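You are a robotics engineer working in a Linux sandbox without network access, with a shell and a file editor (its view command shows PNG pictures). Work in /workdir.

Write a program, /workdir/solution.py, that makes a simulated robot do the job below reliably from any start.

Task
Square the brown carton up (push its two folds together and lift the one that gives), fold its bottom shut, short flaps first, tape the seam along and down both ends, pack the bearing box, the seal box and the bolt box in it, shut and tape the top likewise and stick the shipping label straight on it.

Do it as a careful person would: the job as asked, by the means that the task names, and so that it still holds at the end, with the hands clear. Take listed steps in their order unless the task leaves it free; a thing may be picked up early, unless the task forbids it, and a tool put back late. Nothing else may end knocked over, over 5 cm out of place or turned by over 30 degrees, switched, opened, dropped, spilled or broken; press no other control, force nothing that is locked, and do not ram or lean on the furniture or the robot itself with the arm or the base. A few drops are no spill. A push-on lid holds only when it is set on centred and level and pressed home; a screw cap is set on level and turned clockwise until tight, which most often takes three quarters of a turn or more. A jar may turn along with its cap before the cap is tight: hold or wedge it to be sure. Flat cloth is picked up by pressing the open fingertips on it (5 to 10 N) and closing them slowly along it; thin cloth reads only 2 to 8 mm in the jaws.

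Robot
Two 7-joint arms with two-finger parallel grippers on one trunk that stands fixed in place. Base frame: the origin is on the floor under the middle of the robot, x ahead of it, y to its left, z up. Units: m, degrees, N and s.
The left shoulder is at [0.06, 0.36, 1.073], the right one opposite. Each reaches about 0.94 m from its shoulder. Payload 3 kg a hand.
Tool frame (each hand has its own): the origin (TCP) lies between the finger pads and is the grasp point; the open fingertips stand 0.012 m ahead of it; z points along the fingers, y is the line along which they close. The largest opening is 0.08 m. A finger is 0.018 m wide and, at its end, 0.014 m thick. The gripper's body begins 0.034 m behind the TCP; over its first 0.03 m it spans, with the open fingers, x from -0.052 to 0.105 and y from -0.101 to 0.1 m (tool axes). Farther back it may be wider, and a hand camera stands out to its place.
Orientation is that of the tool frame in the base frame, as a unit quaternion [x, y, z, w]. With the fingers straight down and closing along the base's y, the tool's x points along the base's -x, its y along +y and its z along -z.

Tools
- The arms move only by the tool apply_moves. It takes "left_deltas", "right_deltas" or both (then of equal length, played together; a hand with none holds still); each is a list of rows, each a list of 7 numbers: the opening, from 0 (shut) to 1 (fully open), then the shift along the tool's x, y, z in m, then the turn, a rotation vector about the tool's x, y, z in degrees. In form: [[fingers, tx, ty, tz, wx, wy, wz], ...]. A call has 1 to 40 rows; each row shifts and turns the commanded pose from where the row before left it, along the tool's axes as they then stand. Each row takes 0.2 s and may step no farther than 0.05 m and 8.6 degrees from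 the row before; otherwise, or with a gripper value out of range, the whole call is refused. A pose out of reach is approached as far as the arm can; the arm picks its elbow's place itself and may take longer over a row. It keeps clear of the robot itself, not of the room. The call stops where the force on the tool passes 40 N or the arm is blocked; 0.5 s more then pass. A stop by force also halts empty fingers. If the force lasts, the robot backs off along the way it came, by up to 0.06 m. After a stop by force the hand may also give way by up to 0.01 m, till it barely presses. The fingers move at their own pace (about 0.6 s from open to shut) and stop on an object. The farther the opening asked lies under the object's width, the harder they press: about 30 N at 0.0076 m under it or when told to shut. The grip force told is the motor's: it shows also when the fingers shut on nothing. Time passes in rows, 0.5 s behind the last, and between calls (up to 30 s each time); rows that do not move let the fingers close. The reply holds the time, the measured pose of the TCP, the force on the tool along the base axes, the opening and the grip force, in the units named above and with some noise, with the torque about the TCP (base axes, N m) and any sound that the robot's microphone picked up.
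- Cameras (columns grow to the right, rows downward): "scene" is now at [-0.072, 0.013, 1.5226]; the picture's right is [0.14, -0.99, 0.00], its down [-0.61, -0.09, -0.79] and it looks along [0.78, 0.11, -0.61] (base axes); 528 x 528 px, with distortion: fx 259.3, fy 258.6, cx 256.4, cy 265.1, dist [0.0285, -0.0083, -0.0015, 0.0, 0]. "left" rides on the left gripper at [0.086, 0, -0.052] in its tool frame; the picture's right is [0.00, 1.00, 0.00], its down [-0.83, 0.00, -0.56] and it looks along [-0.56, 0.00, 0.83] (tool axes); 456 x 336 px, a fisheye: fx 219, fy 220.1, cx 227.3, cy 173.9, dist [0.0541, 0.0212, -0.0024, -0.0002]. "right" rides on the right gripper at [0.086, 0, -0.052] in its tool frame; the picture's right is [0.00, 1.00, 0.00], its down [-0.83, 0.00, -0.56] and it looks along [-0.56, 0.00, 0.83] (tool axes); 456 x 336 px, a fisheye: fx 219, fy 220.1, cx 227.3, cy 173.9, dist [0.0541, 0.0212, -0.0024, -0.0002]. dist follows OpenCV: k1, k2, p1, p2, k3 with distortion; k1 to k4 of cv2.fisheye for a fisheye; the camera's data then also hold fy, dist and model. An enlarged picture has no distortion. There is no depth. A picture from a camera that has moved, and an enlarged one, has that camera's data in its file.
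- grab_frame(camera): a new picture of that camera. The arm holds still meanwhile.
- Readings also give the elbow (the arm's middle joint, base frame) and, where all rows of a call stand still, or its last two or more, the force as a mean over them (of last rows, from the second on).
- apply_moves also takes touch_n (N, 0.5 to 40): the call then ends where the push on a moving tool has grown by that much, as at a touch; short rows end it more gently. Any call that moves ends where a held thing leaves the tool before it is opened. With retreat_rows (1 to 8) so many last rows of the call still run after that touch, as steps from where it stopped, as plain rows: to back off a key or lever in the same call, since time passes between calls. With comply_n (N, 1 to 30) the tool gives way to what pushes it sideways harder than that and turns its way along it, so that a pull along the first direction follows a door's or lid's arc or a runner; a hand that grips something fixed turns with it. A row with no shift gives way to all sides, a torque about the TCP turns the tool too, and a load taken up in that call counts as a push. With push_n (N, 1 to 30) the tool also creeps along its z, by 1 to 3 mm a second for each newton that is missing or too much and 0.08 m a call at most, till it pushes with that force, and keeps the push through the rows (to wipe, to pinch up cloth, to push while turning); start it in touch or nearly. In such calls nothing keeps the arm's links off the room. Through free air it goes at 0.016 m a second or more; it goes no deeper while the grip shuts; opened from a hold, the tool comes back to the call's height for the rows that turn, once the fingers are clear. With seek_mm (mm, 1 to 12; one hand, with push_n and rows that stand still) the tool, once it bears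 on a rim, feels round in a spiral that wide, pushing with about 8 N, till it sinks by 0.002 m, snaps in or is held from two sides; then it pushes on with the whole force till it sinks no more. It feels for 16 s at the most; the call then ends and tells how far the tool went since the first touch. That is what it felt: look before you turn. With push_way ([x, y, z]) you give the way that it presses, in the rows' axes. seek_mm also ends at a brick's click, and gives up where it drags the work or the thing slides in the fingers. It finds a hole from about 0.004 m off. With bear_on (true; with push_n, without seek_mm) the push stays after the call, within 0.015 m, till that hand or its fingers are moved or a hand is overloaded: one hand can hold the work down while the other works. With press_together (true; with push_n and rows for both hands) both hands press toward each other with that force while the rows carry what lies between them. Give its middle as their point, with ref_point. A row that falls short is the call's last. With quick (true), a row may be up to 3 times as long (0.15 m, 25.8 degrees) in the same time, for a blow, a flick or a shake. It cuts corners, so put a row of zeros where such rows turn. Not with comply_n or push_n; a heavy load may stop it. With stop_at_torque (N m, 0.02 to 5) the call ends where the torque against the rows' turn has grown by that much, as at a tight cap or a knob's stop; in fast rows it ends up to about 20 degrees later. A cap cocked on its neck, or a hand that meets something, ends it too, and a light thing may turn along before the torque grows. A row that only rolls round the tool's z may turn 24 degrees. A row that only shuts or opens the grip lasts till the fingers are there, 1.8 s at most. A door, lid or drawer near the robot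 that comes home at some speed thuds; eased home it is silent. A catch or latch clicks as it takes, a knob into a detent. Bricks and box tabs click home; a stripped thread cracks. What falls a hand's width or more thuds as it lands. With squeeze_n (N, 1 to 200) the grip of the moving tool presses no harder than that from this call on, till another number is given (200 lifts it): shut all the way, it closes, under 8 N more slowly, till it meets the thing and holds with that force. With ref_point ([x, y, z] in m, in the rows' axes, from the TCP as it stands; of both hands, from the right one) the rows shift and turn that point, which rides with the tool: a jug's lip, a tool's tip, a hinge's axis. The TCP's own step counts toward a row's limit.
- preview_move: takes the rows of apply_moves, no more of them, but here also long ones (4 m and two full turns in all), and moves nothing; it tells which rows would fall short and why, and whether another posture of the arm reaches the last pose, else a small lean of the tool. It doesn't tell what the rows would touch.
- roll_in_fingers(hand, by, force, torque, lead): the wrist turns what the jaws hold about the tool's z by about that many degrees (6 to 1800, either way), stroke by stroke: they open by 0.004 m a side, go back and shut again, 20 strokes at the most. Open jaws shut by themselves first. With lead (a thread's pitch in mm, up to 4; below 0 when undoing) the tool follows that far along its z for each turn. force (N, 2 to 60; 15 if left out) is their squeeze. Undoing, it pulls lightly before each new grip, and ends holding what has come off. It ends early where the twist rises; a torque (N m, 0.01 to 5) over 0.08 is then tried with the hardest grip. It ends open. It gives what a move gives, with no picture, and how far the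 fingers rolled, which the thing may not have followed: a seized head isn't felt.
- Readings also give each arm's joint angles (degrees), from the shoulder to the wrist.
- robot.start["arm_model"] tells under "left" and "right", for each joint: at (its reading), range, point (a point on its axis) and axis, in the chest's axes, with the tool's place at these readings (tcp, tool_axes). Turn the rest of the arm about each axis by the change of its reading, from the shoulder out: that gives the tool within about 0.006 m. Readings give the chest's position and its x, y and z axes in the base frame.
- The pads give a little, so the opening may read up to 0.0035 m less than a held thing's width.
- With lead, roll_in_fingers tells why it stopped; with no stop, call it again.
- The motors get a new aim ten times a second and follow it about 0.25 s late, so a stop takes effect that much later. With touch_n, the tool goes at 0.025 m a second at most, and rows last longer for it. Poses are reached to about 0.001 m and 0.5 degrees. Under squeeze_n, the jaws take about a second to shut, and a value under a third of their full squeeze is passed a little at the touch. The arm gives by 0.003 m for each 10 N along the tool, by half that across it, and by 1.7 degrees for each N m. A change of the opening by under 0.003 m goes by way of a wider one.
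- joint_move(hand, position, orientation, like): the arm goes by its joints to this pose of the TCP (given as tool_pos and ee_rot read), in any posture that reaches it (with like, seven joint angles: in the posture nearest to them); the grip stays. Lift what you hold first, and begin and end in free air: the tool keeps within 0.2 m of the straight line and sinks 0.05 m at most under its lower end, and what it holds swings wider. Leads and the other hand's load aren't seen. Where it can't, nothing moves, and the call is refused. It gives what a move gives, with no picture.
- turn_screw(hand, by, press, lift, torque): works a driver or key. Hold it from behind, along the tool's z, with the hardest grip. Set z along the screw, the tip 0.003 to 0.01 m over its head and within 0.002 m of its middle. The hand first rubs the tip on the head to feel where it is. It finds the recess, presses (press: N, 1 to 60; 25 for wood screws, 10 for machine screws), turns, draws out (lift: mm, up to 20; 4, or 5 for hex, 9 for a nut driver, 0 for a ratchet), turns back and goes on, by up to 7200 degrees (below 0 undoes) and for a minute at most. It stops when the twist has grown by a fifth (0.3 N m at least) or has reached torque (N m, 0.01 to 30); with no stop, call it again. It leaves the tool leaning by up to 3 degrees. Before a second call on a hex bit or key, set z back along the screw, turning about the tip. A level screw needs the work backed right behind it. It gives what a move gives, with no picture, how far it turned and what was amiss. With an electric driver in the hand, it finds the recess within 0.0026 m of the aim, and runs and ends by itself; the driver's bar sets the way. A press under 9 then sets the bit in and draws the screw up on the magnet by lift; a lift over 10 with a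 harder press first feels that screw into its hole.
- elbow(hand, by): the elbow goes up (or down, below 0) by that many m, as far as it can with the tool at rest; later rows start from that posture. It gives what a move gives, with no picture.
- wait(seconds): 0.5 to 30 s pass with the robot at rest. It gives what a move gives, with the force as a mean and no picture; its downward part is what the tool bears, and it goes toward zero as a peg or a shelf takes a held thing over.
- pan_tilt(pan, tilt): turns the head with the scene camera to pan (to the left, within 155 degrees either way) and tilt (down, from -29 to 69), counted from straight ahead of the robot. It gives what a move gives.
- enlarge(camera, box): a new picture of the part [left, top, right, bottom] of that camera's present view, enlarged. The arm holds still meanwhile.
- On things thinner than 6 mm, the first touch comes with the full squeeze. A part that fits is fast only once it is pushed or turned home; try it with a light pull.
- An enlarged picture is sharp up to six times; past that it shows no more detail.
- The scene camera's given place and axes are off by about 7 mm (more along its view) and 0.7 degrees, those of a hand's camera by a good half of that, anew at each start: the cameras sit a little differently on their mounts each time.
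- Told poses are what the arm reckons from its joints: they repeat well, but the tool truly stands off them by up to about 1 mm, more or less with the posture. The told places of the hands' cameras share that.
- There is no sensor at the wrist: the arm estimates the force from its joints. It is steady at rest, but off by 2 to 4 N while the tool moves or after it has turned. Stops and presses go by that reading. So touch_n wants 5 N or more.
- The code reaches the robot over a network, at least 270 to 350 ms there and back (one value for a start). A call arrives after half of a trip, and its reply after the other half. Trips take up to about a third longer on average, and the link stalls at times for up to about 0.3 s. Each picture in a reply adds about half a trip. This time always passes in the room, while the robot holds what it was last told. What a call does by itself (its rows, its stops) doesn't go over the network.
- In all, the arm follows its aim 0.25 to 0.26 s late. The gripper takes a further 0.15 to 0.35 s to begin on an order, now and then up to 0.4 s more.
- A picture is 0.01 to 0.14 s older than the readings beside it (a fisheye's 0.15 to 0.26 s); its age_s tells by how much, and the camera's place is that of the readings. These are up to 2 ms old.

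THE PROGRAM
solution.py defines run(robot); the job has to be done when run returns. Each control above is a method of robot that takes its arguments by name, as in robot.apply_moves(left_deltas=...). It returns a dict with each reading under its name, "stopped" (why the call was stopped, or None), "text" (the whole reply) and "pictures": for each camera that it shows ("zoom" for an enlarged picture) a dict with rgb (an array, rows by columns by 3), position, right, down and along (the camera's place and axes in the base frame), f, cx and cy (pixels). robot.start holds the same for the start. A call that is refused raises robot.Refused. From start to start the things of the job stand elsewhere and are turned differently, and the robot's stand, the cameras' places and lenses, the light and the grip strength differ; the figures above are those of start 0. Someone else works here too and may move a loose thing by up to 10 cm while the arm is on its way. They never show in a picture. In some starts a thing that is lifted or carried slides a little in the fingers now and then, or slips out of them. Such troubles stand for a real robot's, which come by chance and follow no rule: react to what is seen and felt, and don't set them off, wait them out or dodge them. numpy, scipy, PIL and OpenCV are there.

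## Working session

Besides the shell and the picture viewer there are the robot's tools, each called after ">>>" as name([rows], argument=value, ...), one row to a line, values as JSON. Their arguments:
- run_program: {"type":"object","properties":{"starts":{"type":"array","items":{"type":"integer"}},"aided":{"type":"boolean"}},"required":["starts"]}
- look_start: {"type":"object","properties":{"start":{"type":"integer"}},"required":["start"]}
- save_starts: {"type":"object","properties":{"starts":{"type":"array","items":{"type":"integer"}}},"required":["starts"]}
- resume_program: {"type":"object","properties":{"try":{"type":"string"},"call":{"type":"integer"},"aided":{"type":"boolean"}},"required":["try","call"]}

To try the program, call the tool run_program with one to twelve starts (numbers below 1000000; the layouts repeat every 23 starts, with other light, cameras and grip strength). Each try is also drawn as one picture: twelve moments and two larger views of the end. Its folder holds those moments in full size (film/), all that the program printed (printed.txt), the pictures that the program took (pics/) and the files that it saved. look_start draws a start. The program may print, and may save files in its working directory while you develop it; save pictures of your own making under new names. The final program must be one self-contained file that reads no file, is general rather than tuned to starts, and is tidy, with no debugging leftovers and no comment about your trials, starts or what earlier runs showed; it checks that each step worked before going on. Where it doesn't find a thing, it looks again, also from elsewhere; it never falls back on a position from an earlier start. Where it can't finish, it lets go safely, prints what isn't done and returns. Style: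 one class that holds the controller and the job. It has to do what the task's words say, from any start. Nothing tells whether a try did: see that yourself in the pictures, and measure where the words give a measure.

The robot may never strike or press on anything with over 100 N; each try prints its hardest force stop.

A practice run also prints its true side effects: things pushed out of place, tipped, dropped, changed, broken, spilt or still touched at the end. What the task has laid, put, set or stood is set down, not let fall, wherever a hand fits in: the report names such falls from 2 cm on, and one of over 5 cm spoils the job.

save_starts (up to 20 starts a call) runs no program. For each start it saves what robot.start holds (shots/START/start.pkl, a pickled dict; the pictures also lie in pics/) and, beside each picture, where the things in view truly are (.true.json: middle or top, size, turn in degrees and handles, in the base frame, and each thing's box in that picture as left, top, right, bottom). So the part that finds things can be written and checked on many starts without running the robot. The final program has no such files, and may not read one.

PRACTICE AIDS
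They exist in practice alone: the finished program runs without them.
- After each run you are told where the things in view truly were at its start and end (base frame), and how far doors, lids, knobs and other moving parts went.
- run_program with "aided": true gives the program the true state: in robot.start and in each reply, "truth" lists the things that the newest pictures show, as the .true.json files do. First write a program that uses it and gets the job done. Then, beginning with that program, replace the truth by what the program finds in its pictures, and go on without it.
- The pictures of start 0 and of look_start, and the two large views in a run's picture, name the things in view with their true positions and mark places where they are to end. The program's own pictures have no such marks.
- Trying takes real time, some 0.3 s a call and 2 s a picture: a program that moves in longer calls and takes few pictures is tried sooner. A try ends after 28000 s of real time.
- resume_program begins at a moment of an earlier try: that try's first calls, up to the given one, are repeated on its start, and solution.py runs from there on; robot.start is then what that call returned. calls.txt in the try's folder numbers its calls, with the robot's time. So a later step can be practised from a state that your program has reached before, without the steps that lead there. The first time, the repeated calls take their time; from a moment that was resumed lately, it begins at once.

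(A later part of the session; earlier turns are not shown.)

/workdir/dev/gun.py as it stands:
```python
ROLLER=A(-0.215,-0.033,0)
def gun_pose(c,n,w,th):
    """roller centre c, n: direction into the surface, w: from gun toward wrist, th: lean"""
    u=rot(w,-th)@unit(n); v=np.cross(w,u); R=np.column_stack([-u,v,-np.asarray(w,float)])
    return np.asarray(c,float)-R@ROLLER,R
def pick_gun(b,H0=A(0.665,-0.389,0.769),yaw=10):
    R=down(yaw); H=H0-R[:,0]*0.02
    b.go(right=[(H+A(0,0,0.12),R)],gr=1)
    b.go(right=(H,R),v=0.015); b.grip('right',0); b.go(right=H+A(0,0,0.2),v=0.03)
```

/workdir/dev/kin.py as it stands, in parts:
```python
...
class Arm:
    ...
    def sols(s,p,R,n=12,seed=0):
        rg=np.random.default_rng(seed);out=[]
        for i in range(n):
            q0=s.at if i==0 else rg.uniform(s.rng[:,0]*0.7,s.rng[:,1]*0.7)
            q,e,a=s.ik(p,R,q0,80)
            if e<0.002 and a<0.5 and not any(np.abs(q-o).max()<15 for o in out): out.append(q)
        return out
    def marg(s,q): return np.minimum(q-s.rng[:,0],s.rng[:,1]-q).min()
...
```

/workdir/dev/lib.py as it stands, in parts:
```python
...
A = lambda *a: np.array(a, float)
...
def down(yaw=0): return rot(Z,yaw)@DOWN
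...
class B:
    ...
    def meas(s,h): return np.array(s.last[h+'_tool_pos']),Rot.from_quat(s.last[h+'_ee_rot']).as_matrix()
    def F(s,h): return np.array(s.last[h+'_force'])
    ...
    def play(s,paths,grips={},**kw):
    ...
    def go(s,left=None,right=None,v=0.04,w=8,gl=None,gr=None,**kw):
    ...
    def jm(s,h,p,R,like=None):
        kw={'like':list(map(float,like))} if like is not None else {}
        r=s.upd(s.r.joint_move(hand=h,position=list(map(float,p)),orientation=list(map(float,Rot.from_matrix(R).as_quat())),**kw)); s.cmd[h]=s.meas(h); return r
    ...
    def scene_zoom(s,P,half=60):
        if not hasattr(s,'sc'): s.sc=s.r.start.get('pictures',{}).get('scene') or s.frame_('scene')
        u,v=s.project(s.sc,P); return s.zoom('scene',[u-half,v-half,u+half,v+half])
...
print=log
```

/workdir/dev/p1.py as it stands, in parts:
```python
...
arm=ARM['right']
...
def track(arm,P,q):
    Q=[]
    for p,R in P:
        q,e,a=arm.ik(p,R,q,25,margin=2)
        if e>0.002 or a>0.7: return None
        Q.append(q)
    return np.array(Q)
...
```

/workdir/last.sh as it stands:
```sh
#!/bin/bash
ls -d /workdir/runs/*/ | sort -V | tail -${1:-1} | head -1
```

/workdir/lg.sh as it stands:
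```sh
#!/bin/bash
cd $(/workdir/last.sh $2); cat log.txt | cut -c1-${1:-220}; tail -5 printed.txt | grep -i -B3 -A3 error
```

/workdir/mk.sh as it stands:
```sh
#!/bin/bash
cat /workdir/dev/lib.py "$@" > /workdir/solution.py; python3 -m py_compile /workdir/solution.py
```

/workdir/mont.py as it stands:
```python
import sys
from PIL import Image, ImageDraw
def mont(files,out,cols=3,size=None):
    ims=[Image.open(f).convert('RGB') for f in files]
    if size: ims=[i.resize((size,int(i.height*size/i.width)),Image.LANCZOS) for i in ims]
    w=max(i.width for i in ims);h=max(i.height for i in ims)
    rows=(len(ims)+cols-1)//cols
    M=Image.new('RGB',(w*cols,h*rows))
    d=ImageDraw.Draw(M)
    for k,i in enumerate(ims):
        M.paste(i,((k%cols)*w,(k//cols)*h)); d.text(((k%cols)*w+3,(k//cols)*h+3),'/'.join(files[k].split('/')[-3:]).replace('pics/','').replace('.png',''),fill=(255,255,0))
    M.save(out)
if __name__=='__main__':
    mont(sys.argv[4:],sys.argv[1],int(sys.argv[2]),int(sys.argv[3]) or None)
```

>>> run_program(starts=[8], aided=true)

```text
start 8: the program ran to its end; ended at 57 s after 37 calls; force stops 0; side effects: pk gun is still touched; picture: runs/014_start8/film.png
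truly, at the start (base frame, m): brown carton middle [0.73, 0.06, 0.742], turned -90.0 degrees; bearing box middle [0.65, 0.34, 0.752], turned -93.0 degrees; brown carton inside top [0.685, 0.06, 0.818], turned -90.0 degrees; seal box middle [0.66, 0.24, 0.75], turned -86.0 degrees; bolt box middle [0.91, 0.175, 0.757], turned -93.0 degrees; shipping label middle [0.815, 0.335, 0.815], turned -90.0 degrees; brown carton back bottom flap middle [0.641, -0.09, 0.751], turned to 0.0 degrees (shut 90.0, open 0.0); brown carton back wall middle [0.73, -0.09, 0.751], turned to 178.0 degrees (shut 90.0, open 0.0); brown carton front bottom flap middle [0.641, 0.06, 0.742], turned to 0.0 degrees (shut 90.0, open 0.0); brown carton left bottom flap middle [0.645, 0.09, 0.748], turned to 0.0 degrees (shut 90.0, open 0.0); brown carton left wall middle [0.73, 0.09, 0.748], turned to 2.0 degrees (shut 90.0, open 0.0); brown carton back top flap middle [0.819, -0.09, 0.751], turned to 0.0 degrees (shut 90.0, open 0.0); label feeder middle [0.841, 0.335, 0.777], turned -90.0 degrees; blue tape gun middle [0.754, -0.356, 0.769], turned 10.0 degrees; brown carton front top flap middle [0.819, 0.06, 0.742], turned to 0.0 degrees (shut 90.0, open 0.0); brown carton left top flap middle [0.815, 0.09, 0.748], turned to 0.0 degrees (shut 90.0, open 0.0)
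truly, at the end (base frame, m): brown carton middle [0.73, 0.06, 0.742], turned -90.0 degrees; bearing box middle [0.65, 0.34, 0.752], turned -93.0 degrees; brown carton inside top [0.685, 0.06, 0.818], turned -90.0 degrees; seal box middle [0.66, 0.24, 0.75], turned -86.0 degrees; bolt box middle [0.91, 0.175, 0.757], turned -93.0 degrees; shipping label middle [0.815, 0.335, 0.815], turned -90.0 degrees; blue tape gun middle [0.471, 0.048, 0.707], turned -83.0 degrees; brown carton left bottom flap middle [0.645, 0.09, 0.748], turned to 0.0 degrees (shut 90.0, open 0.0); brown carton front bottom flap middle [0.641, 0.06, 0.742], turned to 0.0 degrees (shut 90.0, open 0.0); brown carton back bottom flap middle [0.641, -0.09, 0.751], turned to 0.0 degrees (shut 90.0, open 0.0); brown carton left wall middle [0.73, 0.09, 0.748], turned to 2.0 degrees (shut 90.0, open 0.0); brown carton back wall middle [0.73, -0.09, 0.751], turned to 178.0 degrees (shut 90.0, open 0.0); brown carton left top flap middle [0.815, 0.09, 0.748], turned to 0.0 degrees (shut 90.0, open 0.0); brown carton front top flap middle [0.819, 0.06, 0.742], turned to 0.0 degrees (shut 90.0, open 0.0); brown carton back top flap middle [0.819, -0.09, 0.751], turned to 0.0 degrees (shut 90.0, open 0.0)
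truly, parts that move: brown carton back bottom flap turns from 90 (shut) to 0 (open) degrees: 0 at the start, 0 to 0 on the way, 0 at the end; brown carton back wall turns from 90 (shut) to 0 (open) degrees: 178 at the start, 178 to 178 on the way, 178 at the end; brown carton front bottom flap turns from 90 (shut) to 0 (open) degrees: 0 at the start, 0 to 0 on the way, 0 at the end; brown carton left bottom flap turns from 90 (shut) to 0 (open) degrees: 0 at the start, 0 to 0 on the way, 0 at the end; brown carton left wall turns from 90 (shut) to 0 (open) degrees: 2 at the start, 2 to 2 on the way, 2 at the end; brown carton back top flap turns from 90 (shut) to 0 (open) degrees: 0 at the start, 0 to 0 on the way, 0 at the end; brown carton front top flap turns from 90 (shut) to 0 (open) degrees: 0 at the start, 0 to 0 on the way, 0 at the end; brown carton left top flap turns from 90 (shut) to 0 (open) degrees: 0 at the start, 0 to 0 on the way, 0 at the end
```

```bash
cd /workdir; ./lg.sh; cd $(./last.sh); python3 ../../mont.py /tmp/m.png 4 400 pics/*zoom.png
```

```text
[54.0, 42.0, 11.1, 116.6, -18.6, 22.7, 104.6]
 t 18.5 | r p[0.2883 0.1708 0.7243] e[-0.8  0.  -0.7] F[-1.9 -2.3 -6.4] o0.0218
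(0.49, 0.05, 25) roller err [-0.9 -0.7 -0.3] F [-1.2 -0.9 -6.3] [0.03, 0.23, 0.1] 0.0218
(0.494, 0.05, 25) roller err [-0.2 -0.9 -0.2] F [-0.6 -1.4 -7. ] [0.18, 0.27, -0.03] 0.0218
(0.498, 0.05, 25) roller err [-0.2 -1.  -0.3] F [-1.3 -1.8 -6.5] [0.12, 0.48, 0.11] 0.0218
(0.502, 0.05, 25) roller err [-1.  -1.1 -0.9] F [-1.4 -1.8 -6.7] [0.12, 0.4, 0.08] 0.0218
(0.506, 0.05, 25) roller err [-1.  -0.7 -0.4] F [-2.4 -0.9 -7.3] [0.11, 0.23, 0.06] 0.0218
(0.51, 0.05, 25) roller err [-1.5 -1.   0.3] F [-1.8 -1.  -6.7] [0.02, 0.27, -0.01] 0.0218
(0.514, 0.05, 25) roller err [-0.5 -1.4 -0.2] F [-0.3 -0.7 -6.8] [-0.09, 0.47, -0.02] 0.0218
(0.518, 0.05, 25) roller err [-1.7 -1.5 -0.2] F [-1.1 -1.1 -6.1] [-0.02, 0.48, -0.03] 0.0218
(0.522, 0.05, 25) roller err [-1.2 -1.8 -0.6] F [-2.5 -1.2 -6.7] [0.07, 0.27, 0.07] 0.0218
(0.526, 0.05, 25) roller err [-1.4 -1.5 -0.6] F [-2.9 -1.7 -6.6] [0.13, 0.27, -0.09] 0.0218
(0.53, 0.05, 25) roller err [-2.8 -3.5 -0.4] F [-4.9 -1.2 -6.4] [0.16, 0.2, -0.3] 0.0218
(0.534, 0.05, 25) roller err [-6.5 -4.9 -0.3] F [-8.8  0.4 -5.6] [0.1, 0.06, -0.66] 0.0218
(0.534, 0.05, 25) roller err [-6.4 -5.  -0.1] F [-10.   -0.5  -5.6] [0.05, 0.0, -0.8] 0.0218
(0.534, 0.04, 25) roller err [-6.3 -3.9 -0.4] F [-9.5  0.5 -5.2] [-0.03, 0.09, -0.7] 0.0218
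(0.534, 0.03, 25) roller err [-6.  -2.3 -0.6] F [-8.1  0.1 -5.6] [0.01, 0.28, -0.42] 0.0218
(0.534, -0.02, 25) roller err [-5.9 -3.8 -0.7] F [-8.3  0.4 -6.4] [0.1, 0.22, -0.71] 0.0218
(0.504, -0.05, 25) roller err [-1.5 -0.4 -0.5] F [-0.8 -0.4 -5.9] [-0.03, 0.29, 0.1] 0.0218
(0.494, -0.06, 45) roller err [-1.2 -0.4 -1.3] F [-1.8 -1.8 -6.7] [0.26, 0.09, -0.04] 0.0218
(0.484, -0.06, 65) roller err [-8.4  0.5 -1.9] F [-11.4  -1.1 -11. ] [0.58, 0.09, -0.45] 0.0218
(0.474, -0.07, 80) roller err [-15.3   1.9  -1.4] F [-19.5  -0.9  -8.7] [0.4, -0.45, -1.18] 0.0246
(0.454, -0.1, 80) roller err [-7.2  0.5  0. ] F [-9.2 -3.1 -9.3] [0.54, -0.16, -0.48] 0.0225
```

View /tmp/m.png

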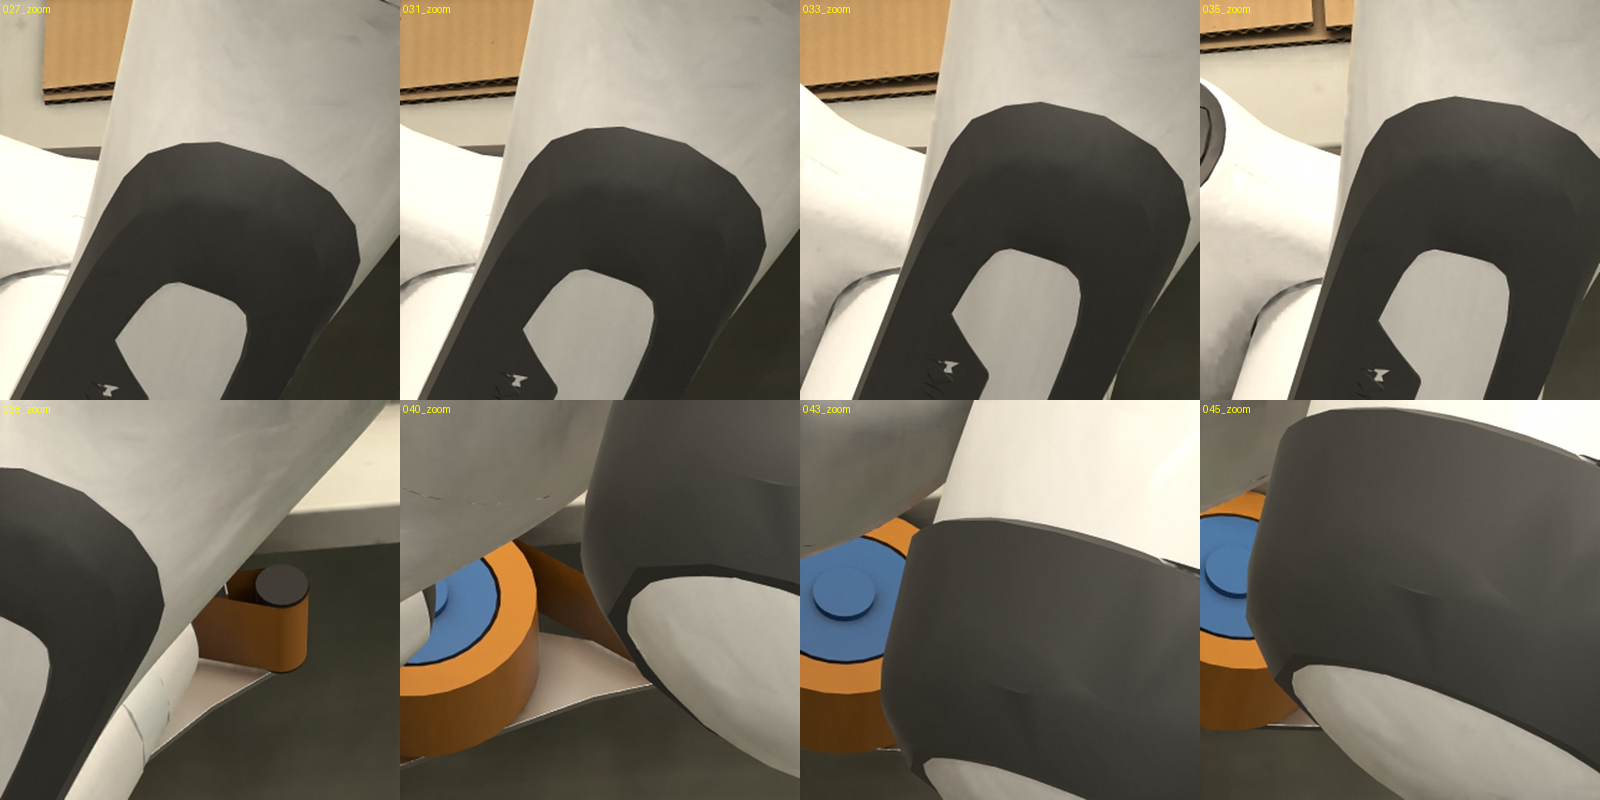

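```bash
cd /workdir
cat > dev/p2.py <<'EOF'
from p1 import *
for psi in(60,75,90):
  for s0 in((0.72,-0.12),(0.70,-0.10),(0.70,-0.15)):
    h=A(math.cos(math.radians(psi)),math.sin(math.radians(psi)),0); t=np.cross(Z,h); w=-h
    P=[gun_pose(A(*s0,0.7645)+t*s+Z*z,-Z,w,l) for s,z,l in((0,0.05,38),(0,0,38),(0.04,0,25),(0.07,0,25),(0.09,0.03,45),(0.09,0.05,70),(0.13,0.08,70))]
    res=[]
    for q in arm.sols(*P[0],n=10):
        Q=track(arm,P,q)
        if Q is not None: res.append((min(arm.marg(x) for x in Q),Q[:,3].min(),Q))
    res.sort(key=lambda r:-r[0])
    print(psi,s0,[(round(m),round(k),np.round(Q[0]).astype(int).tolist(),np.round(Q[-1]).astype(int).tolist()) for m,k,Q in res[:1]],len(res))
EOF
cd dev; python3 p2.py
```

```text
60 (0.72, -0.12) [(18, 77, [-24, 57, 37, 80, 88, 49, 80], [-30, 62, 45, 92, 92, 45, 96])] 1
60 (0.7, -0.1) [(22, 83, [-26, 55, 41, 85, 90, 47, 76], [-33, 62, 49, 96, 93, 42, 91])] 1
60 (0.7, -0.15) [(20, 83, [-28, 54, 37, 86, 89, 52, 78], [-35, 59, 45, 98, 92, 47, 95])] 1
75 (0.72, -0.12) [(3, 54, [-7, 64, 16, 59, 86, 69, 95], [-11, 59, 21, 80, 89, 67, 111])] 1
75 (0.7, -0.1) [(7, 64, [-9, 60, 20, 67, 86, 66, 91], [-13, 57, 25, 85, 89, 64, 107])] 1
75 (0.7, -0.15) [(6, 64, [-12, 59, 17, 68, 85, 71, 91], [-14, 55, 20, 86, 89, 70, 108])] 1
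90 (0.72, -0.12) [] 0
90 (0.7, -0.1) [] 0
90 (0.7, -0.15) [] 0
```

```bash
cd /workdir; cat > dev/e5.py <<'EOF'
def run(robot):
    b=B(robot)
    pick_gun(b)
    psi=60; zt=0.7525
    h=A(math.cos(math.radians(psi)),math.sin(math.radians(psi)),0); t=np.cross(Z,h); w=-h
    S=A(0.72,-0.13,zt+0.012)
    gp=lambda s,z,th:gun_pose(S+t*s+Z*z,-Z,w,th)
    b.go(left=(A(0.70,0.12,0.80),down(0)),gl=0.3); b.go(left=A(0.70,0.12,0.765),v=0.01); b.go(left=A(0.70,0.12,0.757),v=0.003)
    b.go(right=A(0.65,-0.35,1.05))
    b.jm('right',*gp(0,0.08,38),like=[-24,57,37,80,88,49,80]); print(b.last['right_joint angles'])
    b.go(right=gp(0,0.01,38),v=0.01)
    def to(s,z,th,n=5,pic=True):
        nonlocal cur
        P=[gp(*(cur+(A(s,z,th)-cur)*k/n)) for k in range(1,n+1)]
        r=b.play({'right':P}); cur=A(s,z,th)
        p,R=b.meas('right'); d=p+R@ROLLER-(S+t*s+Z*z)
        print((round(s,4),round(z,4),th),'roller err',np.round(A(d@t,d@h,d[2])*1000,1),'F',np.round([b.F('right')@t,b.F('right')[2]],1),b.last['right_opening'])
        if pic: b.scene_zoom(S+t*(s-0.03)+Z*z,24)
        return d
    cur=A(0,0.01,38)
    z=0.01
    while z>-0.02:
        z-=0.004
        if to(0,z,38,2,pic=False)[2]>0.007: break
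    to(0,z,38,1)
    to(0.01,z,38,pic=False);to(0.02,z,35); to(0.07,z,25); 
    to(0.09,0.02,25); to(0.09,0.03,45); to(0.09,0.045,60); to(0.10,0.06,72); to(0.13,0.08,72)
EOF
./mk.sh dev/gun.py dev/e5.py
```

```text
(no output)
```

>>> run_program(starts=[8], aided=true)

```text
start 8: the program ran to its end; ended at 55 s after 35 calls; force stops 0; side effects: pk carton left is still touched; picture: runs/015_start8/film.png
truly, at the start (base frame, m): brown carton middle [0.73, 0.06, 0.742], turned -90.0 degrees; bearing box middle [0.65, 0.34, 0.752], turned -93.0 degrees; brown carton inside top [0.685, 0.06, 0.818], turned -90.0 degrees; seal box middle [0.66, 0.24, 0.75], turned -86.0 degrees; bolt box middle [0.91, 0.175, 0.757], turned -93.0 degrees; shipping label middle [0.815, 0.335, 0.815], turned -90.0 degrees; brown carton back bottom flap middle [0.641, -0.09, 0.751], turned to 0.0 degrees (shut 90.0, open 0.0); brown carton back wall middle [0.73, -0.09, 0.751], turned to 178.0 degrees (shut 90.0, open 0.0); brown carton front bottom flap middle [0.641, 0.06, 0.742], turned to 0.0 degrees (shut 90.0, open 0.0); brown carton left bottom flap middle [0.645, 0.09, 0.748], turned to 0.0 degrees (shut 90.0, open 0.0); brown carton left wall middle [0.73, 0.09, 0.748], turned to 2.0 degrees (shut 90.0, open 0.0); brown carton back top flap middle [0.819, -0.09, 0.751], turned to 0.0 degrees (shut 90.0, open 0.0); label feeder middle [0.841, 0.335, 0.777], turned -90.0 degrees; blue tape gun middle [0.754, -0.356, 0.769], turned 10.0 degrees; brown carton front top flap middle [0.819, 0.06, 0.742], turned to 0.0 degrees (shut 90.0, open 0.0); brown carton left top flap middle [0.815, 0.09, 0.748], turned to 0.0 degrees (shut 90.0, open 0.0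)
truly, at the end (base frame, m): brown carton middle [0.73, 0.06, 0.742], turned -90.0 degrees; bearing box middle [0.65, 0.34, 0.752], turned -93.0 degrees; brown carton inside top [0.686, 0.06, 0.818], turned -90.0 degrees; seal box middle [0.66, 0.24, 0.75], turned -86.0 degrees; bolt box middle [0.91, 0.175, 0.757], turned -93.0 degrees; shipping label middle [0.815, 0.335, 0.815], turned -90.0 degrees; brown carton left wall middle [0.73, 0.09, 0.748], turned to 2.0 degrees (shut 90.0, open 0.0); brown carton left bottom flap middle [0.645, 0.09, 0.748], turned to 0.0 degrees (shut 90.0, open 0.0); brown carton front bottom flap middle [0.642, 0.06, 0.742], turned to 0.0 degrees (shut 90.0, open 0.0); brown carton left top flap middle [0.815, 0.09, 0.748], turned to 0.0 degrees (shut 90.0, open 0.0); brown carton front top flap middle [0.819, 0.06, 0.742], turned to -0.0 degrees (shut 90.0, open 0.0); brown carton right top flap middle [0.815, -0.12, 0.744], turned to -0.0 degrees (shut 90.0, open 0.0); brown carton back top flap middle [0.819, -0.09, 0.751], turned to 0.0 degrees (shut 90.0, open 0.0); brown carton back wall middle [0.73, -0.09, 0.751], turned to 178.0 degrees (shut 90.0, open 0.0); brown carton right bottom flap middle [0.645, -0.12, 0.744], turned to -0.0 degrees (shut 90.0, open 0.0); brown carton back bottom flap middle [0.641, -0.09, 0.751], turned to 0.0 degrees (shut 90.0, open 0.0)
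truly, parts that move: brown carton back bottom flap turns from 90 (shut) to 0 (open) degrees: 0 at the start, 0 to 0 on the way, 0 at the end; brown carton back wall turns from 90 (shut) to 0 (open) degrees: 178 at the start, 178 to 178 on the way, 178 at the end; brown carton front bottom flap turns from 90 (shut) to 0 (open) degrees: 0 at the start, 0 to 0 on the way, 0 at the end; brown carton left bottom flap turns from 90 (shut) to 0 (open) degrees: 0 at the start, 0 to 0 on the way, 0 at the end; brown carton left wall turns from 90 (shut) to 0 (open) degrees: 2 at the start, 2 to 2 on the way, 2 at the end; brown carton back top flap turns from 90 (shut) to 0 (open) degrees: 0 at the start, 0 to 0 on the way, 0 at the end; brown carton front top flap turns from 90 (shut) to 0 (open) degrees: 0 at the start, 0 to 0 on the way, -0 at the end; brown carton left top flap turns from 90 (shut) to 0 (open) degrees: 0 at the start, 0 to 0 on the way, 0 at the end
```

```bash
cd /workdir; ./lg.sh; cd $(./last.sh); python3 ../../mont.py /tmp/m.png 4 400 pics/*zoom.png
```

```text
   TEXT ['stopped in row 7 (right hand): the held thing left the tool; the commanded pose is now the measured one']
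[-24.5, 53.4, 36.6, 81.1, 87.8, 49.9, 83.1]
(0, 0.006, 38) roller err [0.6 1.2 0.2] F [-2.6  0. ] 0.0
(0, 0.002, 38) roller err [0.6 0.8 0. ] F [-1.4 -1.1] 0.0
(0, -0.002, 38) roller err [0.6 1.2 0.7] F [-1.7 -1.1] 0.0
(0, -0.006, 38) roller err [0.9 0.7 0.1] F [-2.4 -0.7] 0.0
(0, -0.01, 38) roller err [0.7 0.3 0.2] F [-2.  -0.7] 0.0
(0, -0.014, 38) roller err [0.3 0.4 0.6] F [-1.5 -2.1] 0.0
(0, -0.018, 38) roller err [1.4 1.4 0.5] F [-0.6 -0.7] 0.0
(0, -0.022, 38) roller err [ 0.9  1.5 -0.5] F [-1.1 -1.2] 0.0
(0, -0.022, 38) roller err [1.1 1.1 0.7] F [-1.5 -0.5] 0.0
(0.01, -0.022, 38) roller err [0.2 0.7 0.5] F [-2.2 -0.8] 0.0
(0.02, -0.022, 35) roller err [1.  3.  0.7] F [-0.7 -0.1] 0.0
(0.07, -0.022, 25) roller err [0.2 2.4 0.4] F [-1.4 -1.6] 0.0
(0.09, 0.02, 25) roller err [0.9 2.  0.1] F [-0.7 -1.5] 0.0
(0.09, 0.03, 45) roller err [0.8 1.5 0.1] F [-1.6 -0.8] 0.0
(0.09, 0.045, 60) roller err [0.7 1.1 0.2] F [-2.1 -0.8] 0.0
(0.1, 0.06, 72) roller err [-2.5  0.5  5.4] F [-2.9 26. ] 0.0
(0.13, 0.08, 72) roller err [0.7 2.1 0.4] F [-2.  -1.8] 0.0
```

View /tmp/m.png

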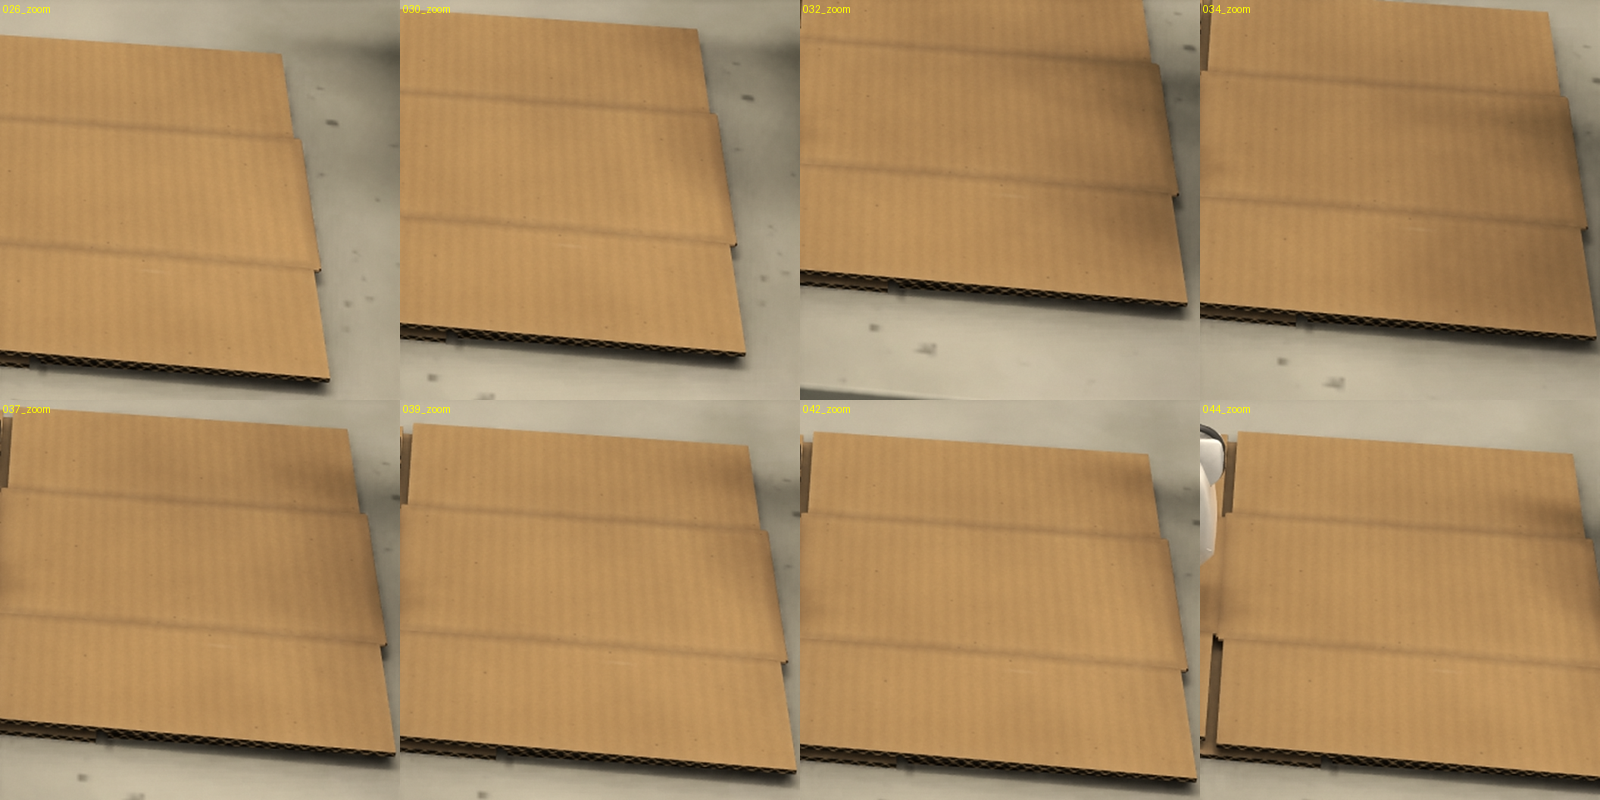

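```bash
cd /workdir; ls; cat dev/lib.py
```

```text
__pycache__
dev
last.sh
lg.sh
mk.sh
mont.py
pics
runs
shots
solution.py
start0
summ.py
import numpy as np, cv2, math, json, pickle
from scipy.spatial.transform import Rotation as Rot
np.set_printoptions(precision=4, suppress=True, linewidth=150)
A = lambda *a: np.array(a, float)
def unit(v): v=np.asarray(v,float); return v/np.linalg.norm(v)
def rot(axis,deg): return Rot.from_rotvec(unit(axis)*math.radians(deg)).as_matrix()
X,Y,Z=np.eye(3)
DOWN=np.array([[-1.,0,0],[0,1,0],[0,0,-1]])
def down(yaw=0): return rot(Z,yaw)@DOWN
def frame(z,y):
    z=unit(z); y=unit(np.asarray(y,float)-z*np.dot(y,z)); return np.column_stack([np.cross(y,z),y,z])
CAM_P=A(0.086,0,-0.052); CAM_R=np.column_stack([A(0,1,0),unit(A(-0.827,0,-0.562)),unit(A(-0.562,0,0.827))])
def cam_pose(eye,target,up):
    a=unit(np.asarray(target)-eye); d=unit(-np.asarray(up,float)+a*np.dot(up,a)); r=np.cross(d,a)
    R=np.column_stack([r,d,a])@CAM_R.T
    return np.asarray(eye)-R@CAM_P,R
class B:
    def __init__(s,robot):
        s.r=robot; s.last=robot.start; s.g={h:min(1,robot.start[h+'_opening']/0.08) for h in('left','right')}
        s.truth={}; s.upd(robot.start); s.cmd={h:s.meas(h) for h in('left','right')}
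    def upd(s,r):
        if 'left_tool_pos' in r: s.last=r
        tr=r.get('truth')
        if tr:
            for t in (tr['things'] if isinstance(tr,dict) else tr): s.truth[t['name']]=t
        return r
    def pose(s,h): return s.cmd[h]
    def meas(s,h): return np.array(s.last[h+'_tool_pos']),Rot.from_quat(s.last[h+'_ee_rot']).as_matrix()
    def F(s,h): return np.array(s.last[h+'_force'])
    def path(s,start,goal,n):
        (p0,R0),(p1,R1)=start,goal
        w=Rot.from_matrix(R0.T@R1).as_rotvec()
        return [(p0+(p1-p0)*k/n,R0@Rot.from_rotvec(w*k/n).as_matrix()) for k in range(1,n+1)]
    def nsteps(s,a,b,v,w):
        return max(1,math.ceil(np.linalg.norm(b[0]-a[0])/v-1e-6),math.ceil(math.degrees(Rot.from_matrix(a[1].T@b[1]).magnitude())/w-1e-6))
    def play(s,paths,grips={},**kw):
        n=max(len(p) for p in paths.values()); 
        for h,g in grips.items():
            if g is not None: s.g[h]=g
        rows={}
        for h,P in paths.items():
            p,R=s.pose(h); rows[h]=[]
            for q,Q in list(P)+[P[-1]]*(n-len(P)):
                rows[h].append([float(s.g[h]),*map(float,R.T@(q-p)),*map(float,Rot.from_matrix(R.T@Q).as_rotvec(degrees=True))]); p,R=q,Q
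        for i in range(0,n,40):
            r=s.upd(s.r.apply_moves(**{h+'_deltas':rows[h][i:i+40] for h in rows},**kw))
            for h,P in paths.items(): s.cmd[h]=P[min(len(P),i+40)-1]
            extra=[l for l in r['text'].split('\n') if not l.startswith(('t:','left_','right_','left joints','right joints','chest','head'))]
            if extra: print('   TEXT',extra)
            if r['stopped']:
                s.cmd={h:s.meas(h) for h in s.cmd}; break
            if 'out of reach' in r['text']: raise RuntimeError('reach '+str(r['left_joint angles'])+str(r['right_joint angles']))
        return r
    def go(s,left=None,right=None,v=0.04,w=8,gl=None,gr=None,**kw):
        way={h:(g if isinstance(g,list) else [g]) for h,g in(('left',left),('right',right)) if g is not None}
        cur={h:s.pose(h) for h in way}; paths={h:[] for h in way}
        for i in range(max(len(x) for x in way.values())):
            goal={}
            for h in way:
                g=way[h][min(i,len(way[h])-1)]
                goal[h]=(np.asarray(g[0],float),g[1]) if isinstance(g,tuple) else (np.asarray(g,float),cur[h][1])
            n=max(s.nsteps(cur[h],goal[h],v,w) for h in way)
            for h in way: paths[h]+=s.path(cur[h],goal[h],n)
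            cur=goal
        return s.play(paths,{'left':gl,'right':gr},**kw)
    def grip(s,h,g,n=1,**kw):
        s.g[h]=g
        return s.upd(s.r.apply_moves(**{h+'_deltas':[[g,0,0,0,0,0,0]]*n},**kw))
    def jm(s,h,p,R,like=None):
        kw={'like':list(map(float,like))} if like is not None else {}
        r=s.upd(s.r.joint_move(hand=h,position=list(map(float,p)),orientation=list(map(float,Rot.from_matrix(R).as_quat())),**kw)); s.cmd[h]=s.meas(h); return r
    def project(s,pic,P):
        d=np.asarray(P,float)-pic['position']; x,y,z=d@pic['right'],d@pic['down'],d@pic['along']
        if pic.get('model')=='fisheye':
            r=np.hypot(x,y); th=np.arctan2(r,z); k=pic['dist']; td=th*(1+k[0]*th**2+k[1]*th**4+k[2]*th**6+k[3]*th**8)
            a,b=x/r*td,y/r*td
        else:
            a,b=x/z,y/z
            if 'dist' in pic:
                k=pic['dist']; r2=a*a+b*b; f=1+k[0]*r2+k[1]*r2*r2
                a,b=a*f+2*k[2]*a*b+k[3]*(r2+2*a*a),b*f+k[2]*(r2+2*b*b)+2*k[3]*a*b
        return np.stack([pic['cx']+pic['f']*a,pic['cy']+pic.get('fy',pic['f'])*b],-1)
    def frame_(s,cam): return s.upd(s.r.grab_frame(camera=cam))['pictures'][cam]
    def zoom(s,cam,box): return s.upd(s.r.enlarge(camera=cam,box=[int(x) for x in box]))['pictures']['zoom']
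    def scene_zoom(s,P,half=60):
        if not hasattr(s,'sc'): s.sc=s.r.start.get('pictures',{}).get('scene') or s.frame_('scene')
        u,v=s.project(s.sc,P); return s.zoom('scene',[u-half,v-half,u+half,v+half])
    def show(s,tag='',hs=('left','right')):
        L=s.last
        print(tag,'t',L['t'],*[f"| {h[0]} p{np.array(L[h+'_tool_pos'])} e{np.round((np.array(L[h+'_tool_pos'])-s.cmd[h][0])*1000,1)} F{np.array(L[h+'_force'])} o{L[h+'_opening']}" for h in hs])
    def carton(s):
        T=s.truth; g=lambda n:T.get('brown carton '+n,{}).get('now')
        print('    walls',g('left wall'),g('right wall'),'bot LRFB',[g(f'{w} bottom flap') for w in('left','right','front','back')],'top',[g(f'{w} top flap') for w in('left','right','front','back')],[T.get('brown carton',{}).get(k) for k in('centre','yaw','tilt')])
_LOG=[]
def log(*a):
    _LOG.append(' '.join(str(x) for x in a)); open('log.txt','w').write('\n'.join(_LOG)+'\n')
print=log
```

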